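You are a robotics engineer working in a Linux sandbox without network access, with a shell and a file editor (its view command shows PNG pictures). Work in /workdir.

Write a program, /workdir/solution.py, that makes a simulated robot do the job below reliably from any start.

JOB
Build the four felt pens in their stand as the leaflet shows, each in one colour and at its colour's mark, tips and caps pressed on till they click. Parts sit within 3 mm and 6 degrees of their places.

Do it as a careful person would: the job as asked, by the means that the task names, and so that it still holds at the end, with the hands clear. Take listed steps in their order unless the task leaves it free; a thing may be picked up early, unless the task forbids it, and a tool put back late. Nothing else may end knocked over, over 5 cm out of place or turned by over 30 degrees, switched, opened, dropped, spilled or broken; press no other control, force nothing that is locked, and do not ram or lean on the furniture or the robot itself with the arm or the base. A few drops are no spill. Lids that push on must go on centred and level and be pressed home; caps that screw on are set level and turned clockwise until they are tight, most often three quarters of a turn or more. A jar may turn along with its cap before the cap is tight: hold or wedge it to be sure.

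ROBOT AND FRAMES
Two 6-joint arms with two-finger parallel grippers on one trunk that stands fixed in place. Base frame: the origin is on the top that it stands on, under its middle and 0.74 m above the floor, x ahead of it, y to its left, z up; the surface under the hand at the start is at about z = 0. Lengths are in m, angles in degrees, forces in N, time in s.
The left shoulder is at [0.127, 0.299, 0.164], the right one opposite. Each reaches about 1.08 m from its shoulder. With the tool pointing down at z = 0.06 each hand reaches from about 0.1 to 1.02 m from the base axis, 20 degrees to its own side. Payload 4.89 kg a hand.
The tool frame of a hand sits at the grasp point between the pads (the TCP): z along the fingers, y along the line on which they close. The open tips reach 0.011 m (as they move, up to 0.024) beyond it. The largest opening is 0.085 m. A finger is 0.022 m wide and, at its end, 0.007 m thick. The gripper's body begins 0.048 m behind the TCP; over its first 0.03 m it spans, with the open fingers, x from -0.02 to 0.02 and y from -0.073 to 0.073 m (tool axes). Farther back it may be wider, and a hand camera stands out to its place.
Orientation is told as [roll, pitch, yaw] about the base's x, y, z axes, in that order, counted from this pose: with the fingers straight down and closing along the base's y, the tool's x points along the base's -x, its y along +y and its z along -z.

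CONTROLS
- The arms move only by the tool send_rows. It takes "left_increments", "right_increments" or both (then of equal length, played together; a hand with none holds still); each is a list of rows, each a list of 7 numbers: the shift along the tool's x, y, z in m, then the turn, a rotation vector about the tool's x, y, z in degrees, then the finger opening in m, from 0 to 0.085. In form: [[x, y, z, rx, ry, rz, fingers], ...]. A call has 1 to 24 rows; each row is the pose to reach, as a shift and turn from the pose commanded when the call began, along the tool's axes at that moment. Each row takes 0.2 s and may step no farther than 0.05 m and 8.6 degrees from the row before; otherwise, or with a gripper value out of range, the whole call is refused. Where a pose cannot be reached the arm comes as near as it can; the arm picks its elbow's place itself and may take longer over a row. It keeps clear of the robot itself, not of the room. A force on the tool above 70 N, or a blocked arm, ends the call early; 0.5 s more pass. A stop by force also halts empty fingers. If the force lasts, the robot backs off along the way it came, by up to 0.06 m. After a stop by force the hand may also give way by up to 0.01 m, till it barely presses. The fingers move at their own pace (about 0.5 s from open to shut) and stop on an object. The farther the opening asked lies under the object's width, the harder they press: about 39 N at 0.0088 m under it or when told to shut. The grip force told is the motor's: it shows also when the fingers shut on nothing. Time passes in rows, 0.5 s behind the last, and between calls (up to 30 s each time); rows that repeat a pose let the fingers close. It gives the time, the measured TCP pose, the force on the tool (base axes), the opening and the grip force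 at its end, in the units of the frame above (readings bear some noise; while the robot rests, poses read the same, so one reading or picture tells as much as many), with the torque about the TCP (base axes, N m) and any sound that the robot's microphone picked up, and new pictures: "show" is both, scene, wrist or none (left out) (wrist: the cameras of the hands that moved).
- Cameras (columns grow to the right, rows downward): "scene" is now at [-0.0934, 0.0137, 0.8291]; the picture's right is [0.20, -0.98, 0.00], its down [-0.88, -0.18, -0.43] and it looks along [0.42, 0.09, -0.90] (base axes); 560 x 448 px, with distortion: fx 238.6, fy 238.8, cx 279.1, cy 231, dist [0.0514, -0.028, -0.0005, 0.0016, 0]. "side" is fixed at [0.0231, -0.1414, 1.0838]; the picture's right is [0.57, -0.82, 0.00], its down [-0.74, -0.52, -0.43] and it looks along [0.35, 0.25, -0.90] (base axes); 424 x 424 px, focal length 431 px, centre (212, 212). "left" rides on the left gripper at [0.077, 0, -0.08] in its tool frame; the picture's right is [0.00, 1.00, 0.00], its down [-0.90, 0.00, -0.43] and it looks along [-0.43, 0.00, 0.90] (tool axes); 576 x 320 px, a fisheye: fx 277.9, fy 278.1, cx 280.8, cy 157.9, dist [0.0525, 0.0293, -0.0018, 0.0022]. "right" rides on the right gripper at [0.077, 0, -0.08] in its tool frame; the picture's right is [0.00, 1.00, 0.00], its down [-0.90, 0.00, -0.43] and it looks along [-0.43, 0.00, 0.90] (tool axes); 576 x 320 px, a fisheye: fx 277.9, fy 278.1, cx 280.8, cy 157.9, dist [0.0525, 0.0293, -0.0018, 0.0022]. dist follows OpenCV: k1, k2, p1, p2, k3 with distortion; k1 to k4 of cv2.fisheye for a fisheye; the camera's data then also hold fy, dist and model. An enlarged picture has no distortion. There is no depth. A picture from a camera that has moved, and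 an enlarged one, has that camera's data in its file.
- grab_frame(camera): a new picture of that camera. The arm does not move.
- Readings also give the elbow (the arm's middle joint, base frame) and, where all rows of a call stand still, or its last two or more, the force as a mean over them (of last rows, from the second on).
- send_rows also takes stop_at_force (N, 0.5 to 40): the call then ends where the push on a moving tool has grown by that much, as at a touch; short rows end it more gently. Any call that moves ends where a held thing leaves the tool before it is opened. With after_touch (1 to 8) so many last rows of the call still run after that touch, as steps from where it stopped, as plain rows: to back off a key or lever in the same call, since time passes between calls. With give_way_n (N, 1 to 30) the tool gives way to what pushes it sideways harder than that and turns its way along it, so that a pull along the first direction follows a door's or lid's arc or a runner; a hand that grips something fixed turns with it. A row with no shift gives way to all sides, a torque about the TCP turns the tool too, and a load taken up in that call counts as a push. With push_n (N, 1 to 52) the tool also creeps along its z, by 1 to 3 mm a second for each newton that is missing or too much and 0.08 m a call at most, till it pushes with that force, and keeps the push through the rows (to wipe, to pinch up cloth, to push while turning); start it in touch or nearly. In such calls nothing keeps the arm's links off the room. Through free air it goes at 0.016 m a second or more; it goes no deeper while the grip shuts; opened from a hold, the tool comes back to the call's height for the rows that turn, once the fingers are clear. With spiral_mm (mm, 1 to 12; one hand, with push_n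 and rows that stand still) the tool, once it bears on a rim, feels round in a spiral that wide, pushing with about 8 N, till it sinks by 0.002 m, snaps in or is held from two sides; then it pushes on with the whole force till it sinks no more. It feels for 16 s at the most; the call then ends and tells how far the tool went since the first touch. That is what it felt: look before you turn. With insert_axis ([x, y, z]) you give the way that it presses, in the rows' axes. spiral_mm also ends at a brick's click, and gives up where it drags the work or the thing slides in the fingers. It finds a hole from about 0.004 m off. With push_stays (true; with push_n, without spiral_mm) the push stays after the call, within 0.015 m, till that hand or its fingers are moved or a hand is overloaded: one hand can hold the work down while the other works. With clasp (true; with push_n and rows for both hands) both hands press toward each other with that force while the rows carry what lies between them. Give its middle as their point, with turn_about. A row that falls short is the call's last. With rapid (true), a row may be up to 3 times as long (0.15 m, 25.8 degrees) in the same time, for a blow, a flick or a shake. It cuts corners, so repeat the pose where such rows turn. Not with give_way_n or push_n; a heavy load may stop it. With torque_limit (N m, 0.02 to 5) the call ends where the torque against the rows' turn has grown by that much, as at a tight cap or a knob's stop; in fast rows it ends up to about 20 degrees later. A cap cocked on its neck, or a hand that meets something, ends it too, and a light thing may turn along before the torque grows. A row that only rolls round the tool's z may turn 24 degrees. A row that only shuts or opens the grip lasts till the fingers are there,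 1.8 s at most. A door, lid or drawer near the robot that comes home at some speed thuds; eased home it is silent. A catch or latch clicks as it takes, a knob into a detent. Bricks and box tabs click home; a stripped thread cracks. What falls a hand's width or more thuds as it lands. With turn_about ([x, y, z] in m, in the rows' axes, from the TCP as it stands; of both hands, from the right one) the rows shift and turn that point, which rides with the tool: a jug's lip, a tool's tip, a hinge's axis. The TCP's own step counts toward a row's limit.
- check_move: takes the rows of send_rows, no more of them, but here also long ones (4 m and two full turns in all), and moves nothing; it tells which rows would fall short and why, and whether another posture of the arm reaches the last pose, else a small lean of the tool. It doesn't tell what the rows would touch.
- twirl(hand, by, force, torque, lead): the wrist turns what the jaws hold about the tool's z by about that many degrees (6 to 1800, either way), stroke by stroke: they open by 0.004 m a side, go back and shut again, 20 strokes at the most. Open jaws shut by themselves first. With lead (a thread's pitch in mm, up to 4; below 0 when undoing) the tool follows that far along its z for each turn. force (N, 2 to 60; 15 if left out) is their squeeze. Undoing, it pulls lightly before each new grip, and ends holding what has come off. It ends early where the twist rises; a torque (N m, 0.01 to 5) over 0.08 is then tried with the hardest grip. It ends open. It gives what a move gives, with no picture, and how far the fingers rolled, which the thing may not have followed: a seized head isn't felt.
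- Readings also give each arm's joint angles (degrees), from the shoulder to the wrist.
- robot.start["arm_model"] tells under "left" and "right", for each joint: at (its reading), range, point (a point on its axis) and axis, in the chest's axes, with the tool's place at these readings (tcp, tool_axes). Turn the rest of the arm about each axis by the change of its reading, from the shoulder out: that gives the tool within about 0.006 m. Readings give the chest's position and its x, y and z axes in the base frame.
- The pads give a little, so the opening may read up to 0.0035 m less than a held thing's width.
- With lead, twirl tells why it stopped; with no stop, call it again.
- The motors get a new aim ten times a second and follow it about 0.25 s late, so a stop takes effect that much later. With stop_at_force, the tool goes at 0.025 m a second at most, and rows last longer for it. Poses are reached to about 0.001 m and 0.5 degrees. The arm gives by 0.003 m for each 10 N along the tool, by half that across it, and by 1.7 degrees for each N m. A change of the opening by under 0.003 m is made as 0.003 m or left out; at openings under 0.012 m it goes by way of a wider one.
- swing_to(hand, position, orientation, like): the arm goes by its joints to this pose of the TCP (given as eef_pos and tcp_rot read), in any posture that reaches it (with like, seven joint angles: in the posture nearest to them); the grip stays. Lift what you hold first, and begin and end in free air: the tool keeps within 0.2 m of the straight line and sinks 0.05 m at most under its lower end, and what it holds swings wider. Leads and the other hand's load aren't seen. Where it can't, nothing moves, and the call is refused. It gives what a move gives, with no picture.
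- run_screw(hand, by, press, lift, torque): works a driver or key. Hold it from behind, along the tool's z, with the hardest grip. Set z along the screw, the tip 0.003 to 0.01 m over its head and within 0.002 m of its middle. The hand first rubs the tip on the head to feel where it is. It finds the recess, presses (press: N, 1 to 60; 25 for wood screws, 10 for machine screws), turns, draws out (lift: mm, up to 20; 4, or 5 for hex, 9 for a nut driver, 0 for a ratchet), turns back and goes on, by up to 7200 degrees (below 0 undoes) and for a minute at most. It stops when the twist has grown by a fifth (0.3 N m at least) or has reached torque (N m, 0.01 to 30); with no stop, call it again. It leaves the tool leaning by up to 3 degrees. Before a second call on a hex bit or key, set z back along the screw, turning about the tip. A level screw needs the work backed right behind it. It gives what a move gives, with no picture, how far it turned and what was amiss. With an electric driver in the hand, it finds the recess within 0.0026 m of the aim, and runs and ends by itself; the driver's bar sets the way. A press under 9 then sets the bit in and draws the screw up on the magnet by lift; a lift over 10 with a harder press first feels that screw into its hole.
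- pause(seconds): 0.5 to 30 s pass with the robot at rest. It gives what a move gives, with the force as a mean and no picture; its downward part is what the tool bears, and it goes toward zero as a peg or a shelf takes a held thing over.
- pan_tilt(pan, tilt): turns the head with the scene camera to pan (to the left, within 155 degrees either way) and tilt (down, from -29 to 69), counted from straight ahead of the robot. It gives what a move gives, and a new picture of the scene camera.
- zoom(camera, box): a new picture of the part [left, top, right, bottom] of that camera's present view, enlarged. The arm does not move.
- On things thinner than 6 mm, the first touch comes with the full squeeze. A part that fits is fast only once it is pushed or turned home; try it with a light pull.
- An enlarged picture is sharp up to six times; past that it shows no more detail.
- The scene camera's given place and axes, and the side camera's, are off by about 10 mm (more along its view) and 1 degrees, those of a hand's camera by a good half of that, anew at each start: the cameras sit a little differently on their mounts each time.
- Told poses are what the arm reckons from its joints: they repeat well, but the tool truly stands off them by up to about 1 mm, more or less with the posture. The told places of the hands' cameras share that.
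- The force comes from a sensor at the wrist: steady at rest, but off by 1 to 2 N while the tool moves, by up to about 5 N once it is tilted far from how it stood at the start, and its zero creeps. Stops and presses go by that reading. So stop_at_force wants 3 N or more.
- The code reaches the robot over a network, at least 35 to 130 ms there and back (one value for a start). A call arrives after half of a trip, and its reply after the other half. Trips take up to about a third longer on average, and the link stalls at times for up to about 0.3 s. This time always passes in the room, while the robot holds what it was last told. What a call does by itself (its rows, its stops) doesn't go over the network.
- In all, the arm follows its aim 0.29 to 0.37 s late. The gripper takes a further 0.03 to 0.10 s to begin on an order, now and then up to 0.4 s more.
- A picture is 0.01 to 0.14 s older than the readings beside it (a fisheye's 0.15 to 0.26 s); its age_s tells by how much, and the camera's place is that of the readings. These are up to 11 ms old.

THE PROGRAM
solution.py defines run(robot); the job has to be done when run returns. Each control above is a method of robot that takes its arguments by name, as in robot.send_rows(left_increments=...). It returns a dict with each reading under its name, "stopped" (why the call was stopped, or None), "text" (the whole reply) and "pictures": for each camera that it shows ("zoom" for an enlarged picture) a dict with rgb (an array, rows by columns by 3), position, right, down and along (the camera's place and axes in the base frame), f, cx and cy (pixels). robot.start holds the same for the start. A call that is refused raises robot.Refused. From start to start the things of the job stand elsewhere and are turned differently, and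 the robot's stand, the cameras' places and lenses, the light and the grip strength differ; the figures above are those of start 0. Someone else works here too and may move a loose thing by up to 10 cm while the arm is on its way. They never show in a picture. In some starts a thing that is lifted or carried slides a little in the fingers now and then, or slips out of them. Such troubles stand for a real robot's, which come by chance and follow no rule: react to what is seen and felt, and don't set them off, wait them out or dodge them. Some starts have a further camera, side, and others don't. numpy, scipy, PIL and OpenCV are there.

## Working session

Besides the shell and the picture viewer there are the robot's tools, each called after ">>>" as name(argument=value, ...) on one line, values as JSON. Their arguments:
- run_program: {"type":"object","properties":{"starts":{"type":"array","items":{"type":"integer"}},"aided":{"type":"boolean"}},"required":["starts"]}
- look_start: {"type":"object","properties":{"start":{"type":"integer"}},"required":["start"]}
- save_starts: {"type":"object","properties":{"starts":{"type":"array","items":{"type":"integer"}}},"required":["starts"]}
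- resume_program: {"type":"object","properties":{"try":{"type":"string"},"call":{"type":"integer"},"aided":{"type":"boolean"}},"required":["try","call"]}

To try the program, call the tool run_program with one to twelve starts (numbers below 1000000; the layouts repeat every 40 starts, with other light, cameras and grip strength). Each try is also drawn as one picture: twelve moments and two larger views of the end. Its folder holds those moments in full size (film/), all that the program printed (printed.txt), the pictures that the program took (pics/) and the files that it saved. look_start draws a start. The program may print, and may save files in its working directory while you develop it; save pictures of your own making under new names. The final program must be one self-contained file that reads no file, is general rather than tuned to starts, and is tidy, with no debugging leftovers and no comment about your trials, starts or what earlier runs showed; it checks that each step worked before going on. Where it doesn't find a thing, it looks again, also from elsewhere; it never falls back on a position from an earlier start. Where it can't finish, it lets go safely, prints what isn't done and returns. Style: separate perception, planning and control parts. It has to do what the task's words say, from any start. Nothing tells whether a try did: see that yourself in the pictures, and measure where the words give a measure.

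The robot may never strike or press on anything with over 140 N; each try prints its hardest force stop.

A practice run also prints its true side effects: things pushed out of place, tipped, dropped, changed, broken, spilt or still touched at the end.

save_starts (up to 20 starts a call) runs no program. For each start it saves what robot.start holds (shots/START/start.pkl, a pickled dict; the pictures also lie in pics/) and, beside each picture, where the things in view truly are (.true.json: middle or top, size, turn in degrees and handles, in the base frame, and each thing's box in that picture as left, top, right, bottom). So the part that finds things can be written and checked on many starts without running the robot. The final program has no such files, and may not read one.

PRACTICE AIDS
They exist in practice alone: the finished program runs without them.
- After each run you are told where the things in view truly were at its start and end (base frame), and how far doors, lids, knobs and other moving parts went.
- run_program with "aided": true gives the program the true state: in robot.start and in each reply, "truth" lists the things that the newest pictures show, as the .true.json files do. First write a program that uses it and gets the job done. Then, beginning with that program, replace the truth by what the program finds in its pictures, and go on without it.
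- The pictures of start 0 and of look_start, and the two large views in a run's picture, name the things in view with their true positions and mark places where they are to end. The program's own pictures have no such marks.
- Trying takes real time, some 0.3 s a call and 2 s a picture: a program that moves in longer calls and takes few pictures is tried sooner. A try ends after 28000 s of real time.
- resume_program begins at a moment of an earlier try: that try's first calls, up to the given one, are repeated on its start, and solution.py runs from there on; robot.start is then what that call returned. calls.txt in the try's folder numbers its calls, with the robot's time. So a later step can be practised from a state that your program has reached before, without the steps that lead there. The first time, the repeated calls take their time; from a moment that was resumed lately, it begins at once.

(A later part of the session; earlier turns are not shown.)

```bash
cd /workdir && sed -n 1,520p src/30_perception.py
```

```text
# ======================================================================================
# Perception
# ======================================================================================

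TABLE_AREA = np.array([[-0.1, -0.75], [0.72, 0.85]])  # corners of the area that is mapped
MAP_CELL = 2 * MM
LEAST_TRUST, FAIR_TRUST, FULL_TRUST = 0.45, 0.65, 0.82


def camera_frame(picture):
    """Where the robot reckons that a picture was taken from."""
    axes = np.array([picture["right"], picture["down"], picture["along"]]).T
    return pose(Rotation.from_matrix(axes).as_matrix(), picture["position"])


class HandCamera:
    """A wrist camera: its fisheye lens, and how it really sits on its mount."""

    def __init__(self, picture):
        self.focal = np.array([picture["f"], picture.get("fy", picture["f"])])
        self.centre = np.array([picture["cx"], picture["cy"]])
        self.distortion = np.array(picture.get("dist", np.zeros(4)))[:4]
        self.size = np.array(picture["rgb"].shape[1::-1])
        self.correction = np.eye(4)
        self.balance = np.ones(3, np.float32)

    def box_around(self, points):
        """The box to enlarge so as to show these points, given in the camera's axes."""
        off_axis = np.arctan2(norm(points[:, :2]), points[:, 2])[:, None]
        bent = off_axis * (1 + off_axis ** [2, 4, 6, 8] @ self.distortion[:, None])
        pixels = self.centre + self.focal * bent * unit(points[:, :2])
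        middle = np.clip((pixels.min(0) + pixels.max(0)) / 2, 20, self.size - 20)
        half = np.clip(np.ptp(pixels, axis=0).max() / 2, 45, 150)
        half = np.minimum(half, np.minimum(middle, self.size - middle))
        return [int(round(value)) for value in (*(middle - half), *(middle + half))]

    def set_balance(self, views):
        """Takes the colour cast from pictures that show mostly the grey table."""
        pixels = np.vstack([view.raw[::6, ::6].reshape(-1, 3) for view in views]) + 1.0
        tints = pixels / pixels.mean(1, keepdims=True)
        usual = tints[norm(tints - np.median(tints, axis=0)) < 0.15]
        self.balance = (1 / np.median(usual, axis=0)).astype(np.float32)

    def balanced(self, raw):
        """A picture without the cast; a channel at its limit is taken to be the brightest."""
        rgb = raw * self.balance
        return rgb + ramp(raw, 238, 250) * (rgb.max(2, keepdims=True) - rgb)


class View:
    """An enlarged picture of a hand camera; `fingers` are the solids that block its sight."""

    def __init__(self, picture, camera, fingers=()):
        self.picture, self.camera, self.fingers = picture, camera, list(fingers)
        self.raw = np.asarray(picture["rgb"], np.float32)
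        self.rgb = cv2.GaussianBlur(camera.balanced(self.raw), (0, 0), 0.7)
        self.told = camera_frame(picture)
        self.frame = self.told @ camera.correction
        self.eye = self.frame[:3, 3]
        self.focal, self.centre = picture["f"], np.array([picture["cx"], picture["cy"]]) - 0.5
        self.size = np.array(self.raw.shape[1::-1])

    def project(self, points, frame=None):
        inner = local(self.frame if frame is None else frame, points)
        return self.centre + self.focal * inner[..., :2] / np.maximum(inner[..., 2:], MM)

    def rays(self, pixels):
        inner = np.c_[(pixels - self.centre) / self.focal, np.ones(len(pixels))]
        return inner @ self.frame[:3, :3].T

    def pixel_size(self, point):
        return max(local(self.frame, point)[2], 0.02) / self.focal

    def frames(self, points, border=3):
        pixels = self.project(points)
        return ((pixels >= border) & (pixels < self.size - 1 - border)).all(-1)

    def sees(self, points, screens=()):
        seen, solids = self.frames(points), [*self.fingers, *screens]
        if solids and seen.any():
            offsets = np.array([solid.centre for solid in solids]) - self.eye
            ahead = (offsets @ unit(points - self.eye).T).max(1)
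            for solid, aside in zip(solids, norm(offsets) ** 2 - ahead ** 2):
                if aside < solid.extent ** 2:
                    seen &= ~solid.hides(self.eye, points)
        return seen

    def sample(self, image, points):
        """The image's values where a two-dimensional array of points appears."""
        pixels = self.project(points).astype(np.float32)
        return cv2.remap(image, pixels, None, cv2.INTER_LINEAR, borderMode=cv2.BORDER_REPLICATE)

    @cached_property
    def likeness(self):
        """For each material, how much each pixel looks like it, from 0 to 1."""
        hue, saturation, value = cv2.split(cv2.cvtColor(self.rgb, cv2.COLOR_RGB2HSV))

        def tinted(middle, spread, dullest=-1.0):
            off = np.abs((hue - middle + 180) % 360 - 180)
            return (ramp(off, spread + 6, spread) * ramp(saturation, dullest, dullest + 0.15)
                    * ramp(value, 15, 30))

        coloured = tinted(355, 14, 0.3) + tinted(135, 35, 0.08) + tinted(226, 18, 0.25)
        window = int(self.focal * 0.035 / max(self.eye[2], 0.1)) | 1
        dark = ramp(value / (fill_gaps(cv2.blur(value, (5, 5)), window) + 1), 0.75, 0.55)
        yellow = self.rgb[..., :2].mean(2) - self.rgb[..., 2]
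        glare = ramp(self.raw[..., :2].mean(2), 232, 246)
        return {"dye": coloured, "plastic": fill_gaps(np.maximum(coloured, dark), window // 5 | 1),
                "wood": np.maximum(ramp(yellow, 12, 28) * tinted(47, 27), 0.8 * glare),
                "paper": self.rgb.min(2) / 255}

    @cached_property
    def shades(self):
        """The picture on a scale on which dark or dull-coloured things stand out as well."""
        return np.dstack([np.sqrt(self.rgb + 10), 3 * self.likeness["dye"]])


def renewed(scans):
    """Each arm's views under its camera's present calibration."""
    return {arm: [View(view.picture, view.camera, view.fingers) for view in views]
            for arm, views in scans.items()}


def fill_gaps(image, width):
    return cv2.morphologyEx(image, cv2.MORPH_CLOSE, np.ones((width, width), np.uint8))


def find_edges(view, points, tangents, reach):
    """Looks across an outline for the picture's edges.

    Returns for each point the direction across, how far that way the edge lies and how clear
    it is, from 0 to 1.
    """
    across = unit(np.cross(points - view.eye, tangents))
    step = max(view.pixel_size(points.mean(0)) / 2, reach / 30)
    count = int(reach / step) + 4
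    offsets = np.arange(-count, count + 1) * step
    lines = points[:, None] + offsets[:, None] * across[:, None]
    colours = sum(view.sample(view.rgb, lines + k * step * tangents[:, None]) for k in (-3, 0, 3))
    shades = np.sqrt(colours / 3 + 10)
    contrast, offsets = norm(shades[:, 4:] - shades[:, :-4]), offsets[3:-3]
    before, here, after = contrast[:, :-2], contrast[:, 1:-1], contrast[:, 2:]
    peaks = (here >= before) & (here > after) & (here > 0.25)
    best = np.argmax(peaks * np.sqrt(here) * np.exp(-0.7 * (offsets / reach) ** 2), axis=1)
    pick = np.arange(len(points)), best
    strength = peaks[pick] * ramp(here[pick], 0.2, 0.7)
    slope = norm(colours[:, 4:] - colours[:, :-4])
    before, here, after = slope[:, :-2][pick], slope[:, 1:-1][pick], slope[:, 2:][pick]
    between = np.clip(0.5 * (after - before) / np.maximum(2 * here - before - after, 1e-3), -1, 1)
    return across, offsets[best] + between * step, strength


def measure_outline(thing, views, reach, screens):
    """For each view that shows a thing: rows of (point, direction across, miss, found, pixel)."""
    for view in views:
        points, tangents = thing.outline(local(thing.frame, view.eye))
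        points, tangents = apply(thing.frame, points), tangents @ thing.frame[:3, :3].T
        seen = view.sees(points, screens)
        if seen.sum() >= 10:
            points, pixel = points[seen], view.pixel_size(points[seen].mean(0))
            edges = find_edges(view, points, tangents[seen], max(reach, 2 * pixel))
            yield np.column_stack([points, *edges, np.full(len(points), pixel)])


def robust_step(slopes, miss, found, pixel, span, stiffness, change):
    """The further change that best explains the misses, with little heed to stray ones."""
    step = np.zeros_like(change)
    for share in (1, 0.5, 0.3, 0.2, 0.2):
        left = (miss - slopes @ step) / np.maximum(share * span, 0.6 * pixel)
        weighted = slopes.T * found / (1 + left ** 2) ** 2 / (1.5 * pixel) ** 2
        step = np.linalg.solve(weighted @ slopes + stiffness, weighted @ miss - stiffness @ change)
    return step


def outline_support(thing, views, screens):
    """The share of a thing's visible outline that lies on edges; each view may be a bit off."""
    borne_out = [np.zeros(1)]
    for rows in measure_outline(thing, views, 0.6 * MM, screens):
        across, (miss, found, pixel) = rows[:, 3:6], rows[:, 6:].T
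        shift = robust_step(across, miss, found, pixel, 0.6 * MM, np.eye(3) / (0.3 * MM) ** 2,
                            np.zeros(3))
        borne_out.append(found * (abs(miss - across @ shift) < np.maximum(0.3 * MM, 0.9 * pixel)))
    return float(np.concatenate(borne_out).mean())


def fit_outline(thing, views, slack, reach=2 * MM, screens=(), about=None):
    """Moves a thing till its outline lies on the edges in the views.

    slack tells how far it may be off: three shifts in mm and three turns in degrees, along
    the axes of the frame `about` (else the base's axes at the thing's middle). Returns the
    moved thing and the support for it, from 0 to 1.
    """
    about = pose(np.eye(3), thing.middle) if about is None else about
    axes, pivot, start = about[:3, :3], about[:3, 3], thing.frame
    stiffness = np.diag((np.array(slack) * np.repeat([MM, DEG], 3)) ** -2.0)
    change = np.zeros(6)
    for span in (reach, *np.geomspace(reach, 0.5 * MM, 4)):
        rows = np.vstack([np.zeros((0, 9)), *measure_outline(thing, views, span, screens)])
        if len(rows) < 20:
            return thing, 0.0
        levers, across = rows[:, :3] - pivot - axes @ change[:3], rows[:, 3:6]
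        slopes = np.c_[across @ axes, np.cross(levers, across) @ axes]
        change += robust_step(slopes, *rows[:, 6:].T, span, stiffness, change)
        frame = shifted(turned(start, turn(axes @ change[3:]), pivot), axes @ change[:3])
        thing = replace(thing, frame=frame)
    return thing, outline_support(thing, views, screens)


def top_map(views, material, height):
    """What the views show of a material on a level plane: (map, seen cells, their points)."""
    rays = [(view.eye, view.rays(view.size * [[0, 0], [0, 1], [1, 0], [1, 1]])) for view in views]
    corners = np.vstack([eye + ray * eye[2] / np.maximum(-ray[:, 2:], 0.1) for eye, ray in rays])
    area = np.clip([corners.min(0)[:2], corners.max(0)[:2]], *TABLE_AREA)
    ticks = [np.arange(low - 0.01, high + 0.01, MAP_CELL) for low, high in area.T]
    x, y = np.meshgrid(*ticks, indexing="ij")
    points = np.stack([x, y, np.full_like(x, height)], -1)
    seen = [view.frames(points) for view in views]
    total = sum(mask * view.sample(view.likeness[material], points)
                for mask, view in zip(seen, views))
    count = sum(seen)
    return (total / np.maximum(count, 1)).astype(np.float32), count > 0, points


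def match_pattern(image, points, pattern, yaws, radius):
    """The best place and yaw of a pattern on a top map, as (frame, contrast)."""
    ticks = np.arange(-int(radius / MAP_CELL), int(radius / MAP_CELL) + 1) * MAP_CELL
    x, y = np.meshgrid(ticks, ticks, indexing="ij")
    best, frame = -np.inf, None
    for yaw in yaws:
        weights = pattern(x * np.cos(yaw) + y * np.sin(yaw), y * np.cos(yaw) - x * np.sin(yaw))
        plus, minus = np.maximum(weights, 0), np.maximum(-weights, 0)
        kernel = (plus / plus.sum() - minus / minus.sum()).astype(np.float32)
        scores = cv2.filter2D(image, -1, kernel, borderType=cv2.BORDER_CONSTANT)
        cell = np.unravel_index(scores.argmax(), scores.shape)
        if scores[cell] > best:
            best, frame = scores[cell], pose(turn(yaw * UP), points[cell] * [1, 1, 0])
    return frame, float(best)


def refine_block(guess, views):
    """Fits a block to the views from several places along its length, as glare may hide an end."""
    best, to_beat = (guess, 0.0), 0.0
    for slide in np.array([0, -10, 10, -20, 20]) * MM:
        block = replace(guess, frame=shifted(guess.frame, slide * guess.frame[:3, 0]))
        for reach in (8 * MM, 3 * MM):
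            block, support = fit_outline(block, views, (8, 8, 8, 0.2, 0.2, 4), reach)
        if support > to_beat:
            best, to_beat = (block, support), support + 0.03
    return best


def find_blocks(kind, views, known=()):
    """Searches the views for wooden blocks of a kind, other than the known ones."""
    wood, seen, points = top_map(views, "wood", kind.size[2])
    wood[~seen] = 0.5
    yaws = np.arange(0, 360 if kind is Stand else 180, 4) * DEG
    known = list(known)
    for _ in range(5):
        for block in known:
            wood[block.solids[0].distance(points * [1, 1, 0]) < 4 * MM] = 0
        frame, contrast = match_pattern(wood - 0.5, points, kind.pattern, yaws, 0.15)
        if contrast < 0.33:
            return
        block = kind(frame)
        known.append(block)
        camera = min(views, key=lambda view: norm(view.eye - block.middle)).camera
        block, support = refine_block(block, [view for view in views if view.camera is camera])
        if support * np.mean(np.any([view.frames(block.rim) for view in views], axis=0)) > 0.4:
            yield block


def find_stand(views):
    return next(find_blocks(Stand, views), None)


def find_holders(views, stand):
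    """The rack and the board, which look alike but for their height; None if not seen."""
    blocks = sorted(itertools.islice(find_blocks(Board, views, [stand]), 2),
                    key=lambda block: block.middle[2])
    rise, rack = Rack.size[2] - Board.size[2], None
    if len(blocks) == 2 or (blocks and blocks[0].frame[2, 3] > rise / 2):
        rack = Rack(shifted(blocks.pop().frame, -rise * UP))
    return rack, blocks[0] if blocks else None


def find_leaflet(views):
    """Finds the sheet by the step to white at its lower edge; it stands beyond the work."""
    points = top_map(views, "paper", 0.0)[2]
    edge = np.zeros(points.shape[:2], np.float32)
    for view in views:
        paper, inside = view.likeness["paper"], points + [5 * MM, 0, 0]
        before, beyond = view.sample(paper, points), view.sample(paper, inside)
        step = ramp(beyond / (before + 0.01), 1.05, 1.2) * ramp(beyond / np.median(paper), 0.9, 1.1)
        edge = np.maximum(edge, step * (view.frames(inside) & (points[..., 0] > 0.35)))
    frame, contrast = match_pattern(edge, points, Leaflet.pattern, np.arange(-30, 31) * DEG, 0.26)
    return Leaflet(frame) if contrast > 0.3 else None


def find_walls(view):
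    """How far the table reaches ahead and to the left, by the step to the brighter walls."""
    steps, strip = np.arange(0, 0.26, MAP_CELL), np.linspace(-0.18, -0.02, 30)
    walls = NEAREST_WALLS.copy()
    for axis in (0, 1):
        out, along = np.eye(3)[[axis, 1 - axis]]
        points = [*NEAREST_WALLS, 0] + steps[:, None, None] * out + strip[:, None] * along
        brightness = np.median(view.sample(view.rgb, points).sum(2), axis=1) + 1
        gains = brightness[6:] / brightness[:-6]
        walls[axis] += steps[gains.argmax()] * (gains.max() > 1.05)
    return walls


def read_marks(stand, views):
    """The number of the hole at each colour's mark."""
    spots = stand.marks[:, None] + np.linspace(-10, 10, 5)[:, None] * MM * stand.frame[:3, 0]
    seen = sum((view.sample(view.rgb, spots) * view.frames(spots)[..., None]).sum(1)
               for view in views)
    tints = np.c_[seen / seen.sum(1, keepdims=True), np.zeros(4)]
    return dict(zip(COLOURS, linear_sum_assignment(tints.T, maximize=True)[1]))


def face_board(board, views, parts):
    """Turns the board end for end if what seemed to be its holes are its pegs."""
    def evidence(option):
        brightness = [view.sample(view.likeness["paper"], option.holes[None])[0][
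            view.frames(option.holes)] for view in views]
        standing = sum(norm(spots - part.at(0)).min() < 12 * MM for part in parts
                       for shape, spots in ((CAP, option.pegs), (TIP, option.holes))
                       if part.shape is shape and part.upright)
        return standing - np.mean(np.concatenate([[0.5], *brightness]))

    return max(board, Board(turned(board.frame, turn(np.pi * UP), board.middle)), key=evidence)


def calibrate(camera, views):
    """Finds how a camera sits on its hand from views of the stand taken from several sides.

    Returns the stand, or None if the views do not agree on one place for it.
    """
    sightings = [(view, find_stand([view])) for view in views]
    sightings = [(view, stand) for view, stand in sightings if stand]
    if len(sightings) < max(4, len(views) - 2):
        return None
    spots = np.vstack([Stand.row(Stand.pitch, y) for y in (Stand.hole_y, Stand.mark_y)])
    first = sightings[0][1].frame

    def unpack(values):
        return (pose(turn(values[3:6]), values[:3]),
                first @ pose(turn(values[9:]), values[6:9]))

    def misses(values):
        correction, frame = unpack(values)
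        pixels = [view.project(apply(frame, spots), view.told @ correction)
                  - view.project(apply(stand.frame, spots)) for view, stand in sightings]
        on_table = np.r_[frame[2, :2] / (0.1 * DEG), frame[2, 3] / (2 * MM)]
        return np.r_[np.ravel(pixels), values[:3] / 0.015, values[3:6] / (2 * DEG), on_table]

    solution = least_squares(misses, np.zeros(12), x_scale=MM)
    if np.sqrt(np.mean(solution.fun ** 2)) > 1.2:
        return None
    camera.correction, frame = unpack(solution.x)
    return Stand(frame)


def is_supported(shape, middles, axes, blocks, slack=3 * MM):
    """For many poses of a part: whether it stands on something or lies with both halves on it."""
    heights = np.linspace(0, shape.length, 11)
    under = unit(axes * axes[:, 2:] - UP)[:, None] * shape.radius_at(heights)[:, None]
    belly = middles[:, None] + (heights - shape.length / 2)[:, None] * axes[:, None] + under
    gaps = belly[..., 2] - ground_height(belly, blocks, -2 * MM)
    reach = belly[..., 2] - ground_height(belly, blocks, 3 * MM)
    halves = np.sort([reach[:, :6].min(1), reach[:, 5:].min(1)], axis=0)
    return (gaps.min(1) > -slack) & (np.where(np.abs(axes[:, 2]) > 0.95, *halves) < slack)


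def contour_match(shape, middles, axes, view):
    """For many poses of a part: how much of its rough contour lies near edges of the picture."""
    sight = unit(middles - view.eye)
    side = unit(np.cross(sight, axes))
    ahead, steep = np.cross(side, sight), np.abs((sight * axes).sum(1))[:, None]
    flank = np.sqrt(1 - np.minimum(steep ** 2, 1)) * shape.length / 9
    marks = [(middles + (height - shape.length / 2) * axes + sign * shape.radius_at(height) * side,
              sign * side * flank)
             for height in np.linspace(0.06, 0.9, 9) * shape.length for sign in (-1, 1)]
    for (sign, radius), angle in itertools.product(zip((-1, 1), shape.radii[[2, -3]]),
                                                   np.arange(18, 180, 36) * DEG):
        across, out = np.cos(angle) * side, sign * np.sin(angle) * ahead
        marks.append((middles + sign * shape.length / 2 * axes + radius * (across + steep * out),
                      radius * (steep * across + out)))
    points, normals = (np.stack(half, 1) for half in zip(*marks))
    inner, outer = (points + sign * 1.5 * MM * unit(normals) for sign in (-1, 1))
    contrast = norm(view.sample(view.shades, inner) - view.sample(view.shades, outer))
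    evidence = ramp(contrast, 0.5, 3.5) * (0.3 + 0.7 * view.sample(view.likeness["plastic"], inner))
    return (evidence * norm(normals)).sum(1) / norm(normals).sum(1)


def rough_scores(shape, middles, axes, views):
    """How well many poses of a part match the views; one that stands shows its colour on top."""
    heights = np.linspace(0.15, 0.7, 4) * shape.length
    spine = np.stack([middles + (height - shape.length / 2) * axes
                      for height in heights if not shape.is_white(height)], axis=1)
    standing = np.abs(axes[:, 2]) > 0.95
    spine[standing] = middles[standing, None] + (shape.length / 2 - shape.radius) * UP
    total, count = np.zeros(len(middles)), np.full(len(middles), 0.1)
    for view in views:
        shown = view.frames(spine).all(1) & view.sees(middles)
        filled = shown & (view.sample(view.likeness["plastic"], spine).mean(1) > 0.45)
        if filled.any():
            total[filled] += contour_match(shape, middles[filled], axes[filled], view)
        count += shown
    return total / count


def midway(image, distance):
    """For each cell of a top map: how much there is at this distance on two opposite sides."""
    steps = np.round(distance / MAP_CELL * heading(np.arange(0, 180, 10) * DEG)).astype(int)
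    return np.max([np.minimum(np.roll(image, step, (0, 1)), np.roll(image, -step, (0, 1)))
                   for step in steps[:, :2]], axis=0)


def resting_poses(shape, views, blocks):
    """Batches of middles and axes with which a part would cover plastic in the views.

    It may lie or stand on the table or a block, or lean from there on a higher block.
    """
    ways = [(0, slope) for slope in (0, 12, 22, 32, 44, 58, 90)]
    ways += [(block.size[2], slope) for block in blocks for slope in (0, 9, 90)]
    for top, slope in ways:
        rise, run = np.sin(slope * DEG), np.cos(slope * DEG)
        height = top + rise * shape.length / 2 + run * shape.radius
        above = shape.length / 2 - shape.radius if slope == 90 else 0
        plastic, _, points = top_map(views, "plastic", height + above)
        plastic = cv2.erode(plastic, np.ones((2, 2), np.uint8))
        if shape.is_white(shape.length / 2 + above):
            plastic = np.max([midway(plastic, gap * MM) for gap in (0, 6, 11)], axis=0)
        cells = points[plastic > 0.7] - above * UP
        cells = cells[(ground_height(cells, blocks, -4 * MM) <= top)
                      & (ground_height(cells, blocks, 4 * MM + run * rise * shape.length) >= top)]
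        level = run * heading(np.arange(0, 360, 10) * DEG)
        if slope == 0:
            axes = level
        elif slope == 90:
            axes = np.array([UP, -UP])[shape.radii[[1, -2]] > 0.04 * shape.length]
        else:
            axes = np.vstack([level + rise * UP, level - rise * UP])
            cells = cells[ground_height(cells, blocks, shape.length / 2) > top]
        for batch in np.array_split(cells, len(cells) // 400 + 1):
            yield np.repeat(batch, len(axes), axis=0), np.tile(axes, (len(batch), 1))


def loose_guesses(shape, views, blocks, taken):
    """Distinct poses of parts of a shape outside the taken solids, the most promising first."""
    found = [np.zeros((0, 7))]
    for middles, axes in resting_poses(shape, views, blocks):
        keep = is_supported(shape, middles, axes, blocks)
        if keep.any():
            scores = rough_scores(shape, middles[keep], axes[keep], views)
            found.append(np.c_[scores, middles[keep], axes[keep]][scores > 0.4])
    poses = np.vstack(found)
    for solid in taken:
        poses = poses[solid.distance(poses[:, 1:4]) > 0]
    return best_poses(shape, poses, 2 * shape.radius, 120 * DEG)


def best_poses(shape, poses, spacing, spread):
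    """Parts from rows of (score, middle, axis), best first, each well apart from better ones."""
    while len(poses):
        middle, axis = poses[poses[:, 0].argmax(), 1:].reshape(2, 3)
        yield Part(shape, "", pose(swing(UP, axis), middle - axis * shape.length / 2))
        apart = (norm(poses[:, 1:4] - middle) > spacing) | (poses[:, 4:] @ axis < np.cos(spread))
        poses = poses[apart]


def surface_samples(part, views, screens):
    """The colour and likeness to plastic where a part faces the cameras; its flanks mirror."""
    points, normals = part.shape.surface
    points, normals = apply(part.frame, points), normals @ part.frame[:3, :3].T
    samples = [np.zeros((0, 5))]
    for view in views:
        facing = (unit(view.eye - points) * normals).sum(1)
        values = [view.sample(image, points[None])[0]
                  for image in (view.rgb, view.likeness["plastic"])]
        shown = (facing > 0.3) & view.sees(points, screens)
        samples.append(np.column_stack([facing, *values])[shown])
    samples = np.vstack(samples)
    samples = samples[np.argsort(-samples[:, 0])]
    samples = samples[:max(len(samples) // 3, np.count_nonzero(samples[:, 0] > 0.6))]
    return samples[:, 1:4], samples[:, 4]


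def read_colour(part, views, screens):
    """The name of a part's colour, and how much its surface looks like such a part's, 0 to 1."""
    rgb, plastic = surface_samples(part, views, screens)
    if len(rgb) < 8:
        return "", 0.0
    red, green, blue = np.median(rgb.T / (rgb.sum(1) + 1), axis=1)
    leads = {"red": red - green - 0.17, "green": green - (red + blue) / 2 - 0.033,
             "blue": blue - max(red, green) - 0.055, "black": 0, "": min(red, green) - blue - 0.085}
    colour = max(leads, key=leads.get)
    white = band_brightness(part, views, screens) / (np.median(rgb.min(1)) + 1)
    filled = ramp(plastic.mean(), 0.2, 0.7 if colour == "black" else 0.5)
    return colour, bool(colour) * filled * (1 + ramp(white, 1.15, 1.5)) / 2


def band_brightness(part, views, screens):
    """How bright a part's white band appears; infinite if no view faces one."""
    normals = heading(np.arange(0, 360, 15) * DEG) @ part.frame[:3, :3].T
    values = []
    for view, band in itertools.product(views, part.shape.bands):
        points = part.at(band.mean()) + part.shape.radius_at(band.mean()) * normals
        facing = (unit(view.eye - points) * normals).sum(1) > min(2.6 * MM / np.ptp(band), 0.85)
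        points = points[facing & view.sees(points, screens)]
        if len(points):
            rings = points + np.linspace(-MM, MM, 5)[:, None, None] * part.axis
            values.extend(view.sample(view.rgb, rings).min(2).max(0))
    return np.median(values) if values else np.inf


def ends_match(cap, views):
    """Tells whether a cap looks hollow at its mouth and not at its top, where views show them."""
    ring = CAP.radius * heading(np.arange(0, 360, 15) * DEG) @ cap.frame[:3, :3].T
```

```bash
cd /workdir && sed -n 520,640p src/30_perception.py && cat src/50_control.py
```

```text
    ring = CAP.radius * heading(np.arange(0, 360, 15) * DEG) @ cap.frame[:3, :3].T
    votes = 0.0
    for view, (sign, end) in itertools.product(views, ((-1, cap.at(0)), (1, cap.top))):
        facing = sign * unit(view.eye - end) @ cap.axis
        if facing > 0.25 and view.sees(end[None])[0]:
            colours = view.sample(view.rgb, end + np.array([0.3 * ring, 0.88 * ring]))
            bore, rim = np.median(colours.sum(2), axis=1)
            votes += sign * facing * (bore / (rim + 1) - 0.7)
    return votes >= 0


def refine_part(part, views, blocks, reach=2 * MM):
    """Fits a resting part to the views; returns it, coloured, and a trust from 0 to 1."""
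    screens = [block.solids[0] for block in blocks]
    if part.upright:
        slack = (3, 3, 1, 1, 1, 1)
    else:
        slack = (3, 3, 2, 8, 8, 8) if len(views) > 1 else (3, 3, 0.3, 1, 1, 8)
    part, support = fit_outline(part, views, slack, reach, screens)
    colour, look = read_colour(part, views, screens)
    if part.upright:
        likely = any(slot.shape is part.shape and slot.is_under(part.middle)
                     for block in blocks for slot in block.slots)
    else:
        likely = (is_supported(part.shape, part.middle[None], part.axis[None], blocks)[0]
                  and (part.shape is not CAP or ends_match(part, views)))
    return replace(part, colour=colour), float(support * look * (1 if likely else 0.8))


def polish(part, trust, views, blocks):
    """Fits a doubtful part anew from poses around it, as its shadow may have misled the fit."""
    best = part, trust
    if trust < FULL_TRUST and not part.upright:
        shifts = np.array(list(itertools.product(range(-6, 7), range(-6, 7), [0]))) * MM
        spun = [turn(angle * DEG * UP) @ part.axis for angle in range(-15, 16, 5)]
        middles = np.repeat(part.middle + shifts, len(spun), axis=0)
        axes = np.tile(spun, (len(shifts), 1))
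        poses = np.c_[rough_scores(part.shape, middles, axes, views), middles, axes]
        for guess in itertools.islice(best_poses(part.shape, poses, 2.1 * MM, 12 * DEG), 6):
            best = max(best, refine_part(guess, views, blocks), key=lambda sighting: sighting[1])
    return best


def fit_held(part, view, tool):
    """Finds a part in the fingers; returns it and the trust in that.

    It is taken to have slid far only if that fits the picture much better.
    """
    about = pose(tool[:3, :3], apply(tool, 0.018 * UP))
    best, to_beat = (part, 0.0), 0.0
    for x, z, tilt in sorted(itertools.product((0, -4, 4), (0, 4, -4, 8, 12), (0, -10, 10)),
                             key=lambda slide: norm(np.array(slide) * [2, 1, 0.6])):
        frame = turned(part.frame, turn(tilt * DEG * tool[:3, 1]), about[:3, 3])
        guess = replace(part, frame=shifted(frame, tool[:3, :3] @ [x, 0, z] * MM))
        found, support = fit_outline(guess, [view], (1, 1, 2, 0.7, 3, 0.7), 2.5 * MM, about=about)
        if support > to_beat:
            best, to_beat = (found, support), support + (0.05 if x or z or tilt else 0.15)
        if support > 0.7:
            break
    return best


def find_clip(cap, view):
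    """The direction of an upright cap's clip, seen from straight above, or None.

    The clip shows as two flanks that mirror each other, and an outer end.
    """
    angles = np.arange(360) * DEG

    def ring(*shares):
        radii = CAP.radius + CAP.clip * np.array(shares)[:, None, None]
        return view.sample(view.shades, cap.at(0.88 * CAP.length) + radii * heading(angles)).mean(0)

    inner, outer = ring(0.35, 0.5, 0.65, 0.8), ring(1.3, 1.5)
    slope = np.roll(inner, -2, axis=0) - np.roll(inner, 2, axis=0)
    flanks = -sum(np.roll(slope, k, axis=0) * np.roll(slope, -k, axis=0) for k in range(7, 14))
    end = norm(np.mean([np.roll(inner - outer, k, axis=0) for k in range(-8, 9)], axis=0))
    scores = np.cbrt(flanks.sum(1) * end)
    return angles[scores.argmax()] if scores.max() > 2.5 else None


def find_parts(shapes, views, blocks, known=(), expected=()):
    """Searches the views for parts that lie about or stand in a holder, the surest first.

    `known` are solids of things that are not to be taken for such parts; `expected` are parts
    where they were last seen.
    """
    sightings, taken = [], list(known)

    def is_worth_trying(guess):
        tries = sum(part.shape is guess.shape and guess.overlaps(part) for part, _ in sightings)
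        return tries < 5 and any(view.frames(np.array([guess.at(0), guess.top])).all()
                                 and view.sees(guess.middle[None], taken)[0] for view in views)

    def try_out(guesses, count):
        for guess in itertools.islice(filter(is_worth_trying, guesses), count):
            part, trust = refine_part(guess, views, blocks)
            if 0.7 * LEAST_TRUST < trust < FULL_TRUST:
                part, trust = max((part, trust), refine_part(part, views, blocks, 3.5 * MM),
                                  key=lambda sighting: sighting[1])
            sightings.append((part, trust))
            taken.extend(part.solids if trust > FULL_TRUST else [])

    slots = [part for block in blocks for part in block.slots]
    try_out([part for part in (*slots, *expected) if part.shape in shapes], None)
    for shape in sorted(shapes, key=lambda each: -each.radius):
        try_out(loose_guesses(shape, views, blocks, taken), 20)
    return distinct([polish(part, trust, views, blocks)
                     for part, trust in distinct(sightings, 0.45 * LEAST_TRUST)], LEAST_TRUST)


def distinct(sightings, least_trust):
    """Those sightings, the surest first, that are trusted enough and overlap no surer one."""
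    kept = []
    for part, trust in sorted(sightings, key=lambda sighting: -sighting[1]):
        if trust > least_trust and not any(part.overlaps(other) for other, _ in kept):
            kept.append((part, trust))
    return kept


# ======================================================================================
# Control
# ======================================================================================

ROWS_PER_CALL = 20
FEELING_HEIGHT = 0.1  # fingers that go down below this height do so slowly, minding the force
TOUCH_FORCE, BUMP_FORCE, PRESS_FORCE = 4, 9, 52
ARM_GIVE = 0.3 * MM  # for each newton
LIGHT_PUSH = 2, 7  # the forces between which it is felt how much a thing gives


class Setback(Exception):
    """A step did not go as planned, so the job has to look again and try anew."""


class Arm:
    """One arm: its readings, the pose it was last told, and the part in its fingers."""

    def __init__(self, robot, side):
        start = robot.start
        self.robot, self.side, self.reading = robot, side, start
        self.base = np.add(start["arm_model"][side]["point"][0], start["chest position"])
        picture = start["pictures"].get(side) or robot.grab_frame(camera=side)["pictures"][side]
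        self.camera = HandCamera(picture)
        self.mount = inverse(self.frame) @ camera_frame(picture)
        self.aim, self.opening = self.frame, WIDE_OPEN
        self.load = None  # in the tool's frame
        self.clicks = 0

    @property
    def frame(self):
        turns = Rotation.from_euler("xyz", self.reading[self.side + "_tcp_rot"], degrees=True)
        return pose(turns.as_matrix() @ FINGERS_DOWN, self.reading[self.side + "_eef_pos"])

    @property
    def force(self):
        return np.array(self.reading[self.side + "_force"])

    @property
    def width(self):
        return self.reading[self.side + "_grip_width"]

    def call(self, control, **arguments):
        try:
            reply = getattr(self.robot, control)(**arguments)
        except self.robot.Refused as refusal:
            raise Setback(f"a call was refused ({refusal})") from refusal
        self.reading = {**self.reading, **reply}
        self.clicks += any(sound in reply["text"] for sound in ("snap", "click"))
        return reply

    def rows(self, frames):
        """The argument that tells these tool frames, counted from the pose told last."""
        rows, last = [], np.zeros(3)
        for frame in frames:
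            change = inverse(self.aim) @ frame
            spin = turn_vector(change[:3, :3])
            last = min(spin, spin - 2 * np.pi * unit(spin), key=lambda each: norm(each - last))
            rows.append([float(value) for value in (*change[:3, 3], *last / DEG, self.opening)])
        return {self.side + "_increments": rows}

    def can_follow(self, frames):
        picks = np.unique(np.linspace(0, len(frames) - 1, 24).round().astype(int))
        try:
            reply = self.robot.check_move(**self.rows([frames[k] for k in picks]))
        except self.robot.Refused:
            return False
        return "fall short" not in reply["text"]

    def follow(self, frames, **options):
        """Moves through tool frames; tells whether it came to the end."""
        for first in range(0, len(frames), ROWS_PER_CALL):
            batch = frames[first:first + ROWS_PER_CALL]
            reply = self.call("send_rows", **self.rows(batch), **options)
            leant = "leant" in reply["text"]
            if leant:
                print(f"The {self.side} arm leant on something.")
            if leant or reply["stopped"] or "out of reach" in reply["text"]:
                self.settle()
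                return False
            self.aim = batch[-1]
        return True

    def settle(self):
        """Lets the arm come to rest and counts further moves from where it then is."""
        self.call("pause", seconds=0.5)
        self.aim = self.frame

    def feel(self, goal, force=TOUCH_FORCE, pace=2.5 * MM):
        """Goes slowly in a straight line; tells whether it came there without a touch."""
        return self.follow(straight(self.aim, goal, pace), stop_at_force=force)

    def sound_out(self, frame, force):
        """Goes down on what is expected at a frame; returns how much higher it is met."""
        if self.feel(shifted(frame, 3 * MM * UP), force, 6 * MM):
            self.feel(shifted(frame, -5 * MM * UP), force, 1.5 * MM)
        return self.frame[2, 3] - frame[2, 3]

    def rise(self, height):
        """Goes straight up, at first slowly."""
        clear = shifted(self.aim, min(height, 0.02) * UP)
        rows = straight(self.aim, clear, 8 * MM) + straight(clear, shifted(self.aim, height * UP))
        if not self.follow(rows):
            raise Setback("the hand was stopped on its way up")

    def set_fingers(self, opening):
        self.opening = opening
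        self.follow([self.aim] * 2)

    def grip(self, width):
        """Shuts the fingers on a thing of about this width, meeting it gently."""
        for opening in (*np.arange(width - 2 * MM, self.opening - 3 * MM, 3.5 * MM)[2::-1], 0):
            self.set_fingers(opening)

    def travel(self, space, frames, opening, height):
        """Goes to a height over the first frame that it can get to; returns its number, or None."""
        openings = self.width, self.width if opening is None else opening
        for number, frame in enumerate(frames):
            goal = shifted(frame, height * UP)
            for rows in space.routes(self.aim, goal, openings, self.load):
                if self.can_follow(rows + straight(rows[-1], frame)):
                    self.opening = self.opening if opening is None else opening
                    self.arrive(rows, goal)
                    return number
        return None

    def arrive(self, rows, goal):
        """Follows a route and goes down to its goal, near the table slowly."""
        slow = min(FEELING_HEIGHT - lowest_fingertip(goal), rows[-1][2, 3] - goal[2, 3])
        above = shifted(goal, slow * UP) if slow > MM else goal
        if not (self.follow(rows + straight(rows[-1], above))
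                and (above is goal or self.feel(goal, BUMP_FORCE, 7 * MM))):
            raise Setback("the hand was stopped on its way")

    def look(self, points):
        """An enlarged picture of these points."""
        self.settle()
        box = self.camera.box_around(local(self.aim @ self.mount @ self.camera.correction, points))
        picture = self.call("zoom", camera=self.side, box=box)["pictures"]["zoom"]
        return View(picture, self.camera, finger_boxes(self.aim, self.width + MM))

    def press(self, floor, unloaded, least_give=0.0):
        """Pushes down step by step till a click is heard, and takes the push off again.

        It gives up at the greatest force or when the TCP has come down to `floor`. `unloaded`
        is the upward force that is read while the hand touches nothing. It tells False, without
        pushing harder, if what it met gave less than `least_give` to a light push.
        """
        start, clicks = self.frame, self.clicks
        pushes, heights = [0.0], [start[2, 3]]

        def step(height):
            drift = np.clip((self.frame - start)[:3, 3] * [1, 1, 0], -MM, MM)
            self.follow([shifted(self.aim, height * UP - 0.5 * drift)] * 2)
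            return self.force[2] - unloaded

        for _ in range(30):
            push = step(-1.5 * MM)
            pushes.append(max(push, pushes[-1] + 1e-3))
            heights.append(self.frame[2, 3])
            give = np.ptp(np.interp(LIGHT_PUSH, pushes, heights))
            blocked = push > LIGHT_PUSH[1] and give < least_give
            if blocked or self.clicks > clicks or push > PRESS_FORCE or heights[-1] < floor:
                break
        for _ in range(12):
            if push > 0.7:
                push = step(np.clip(push * ARM_GIVE, 0.5 * MM, 4 * MM))
        return not blocked
```

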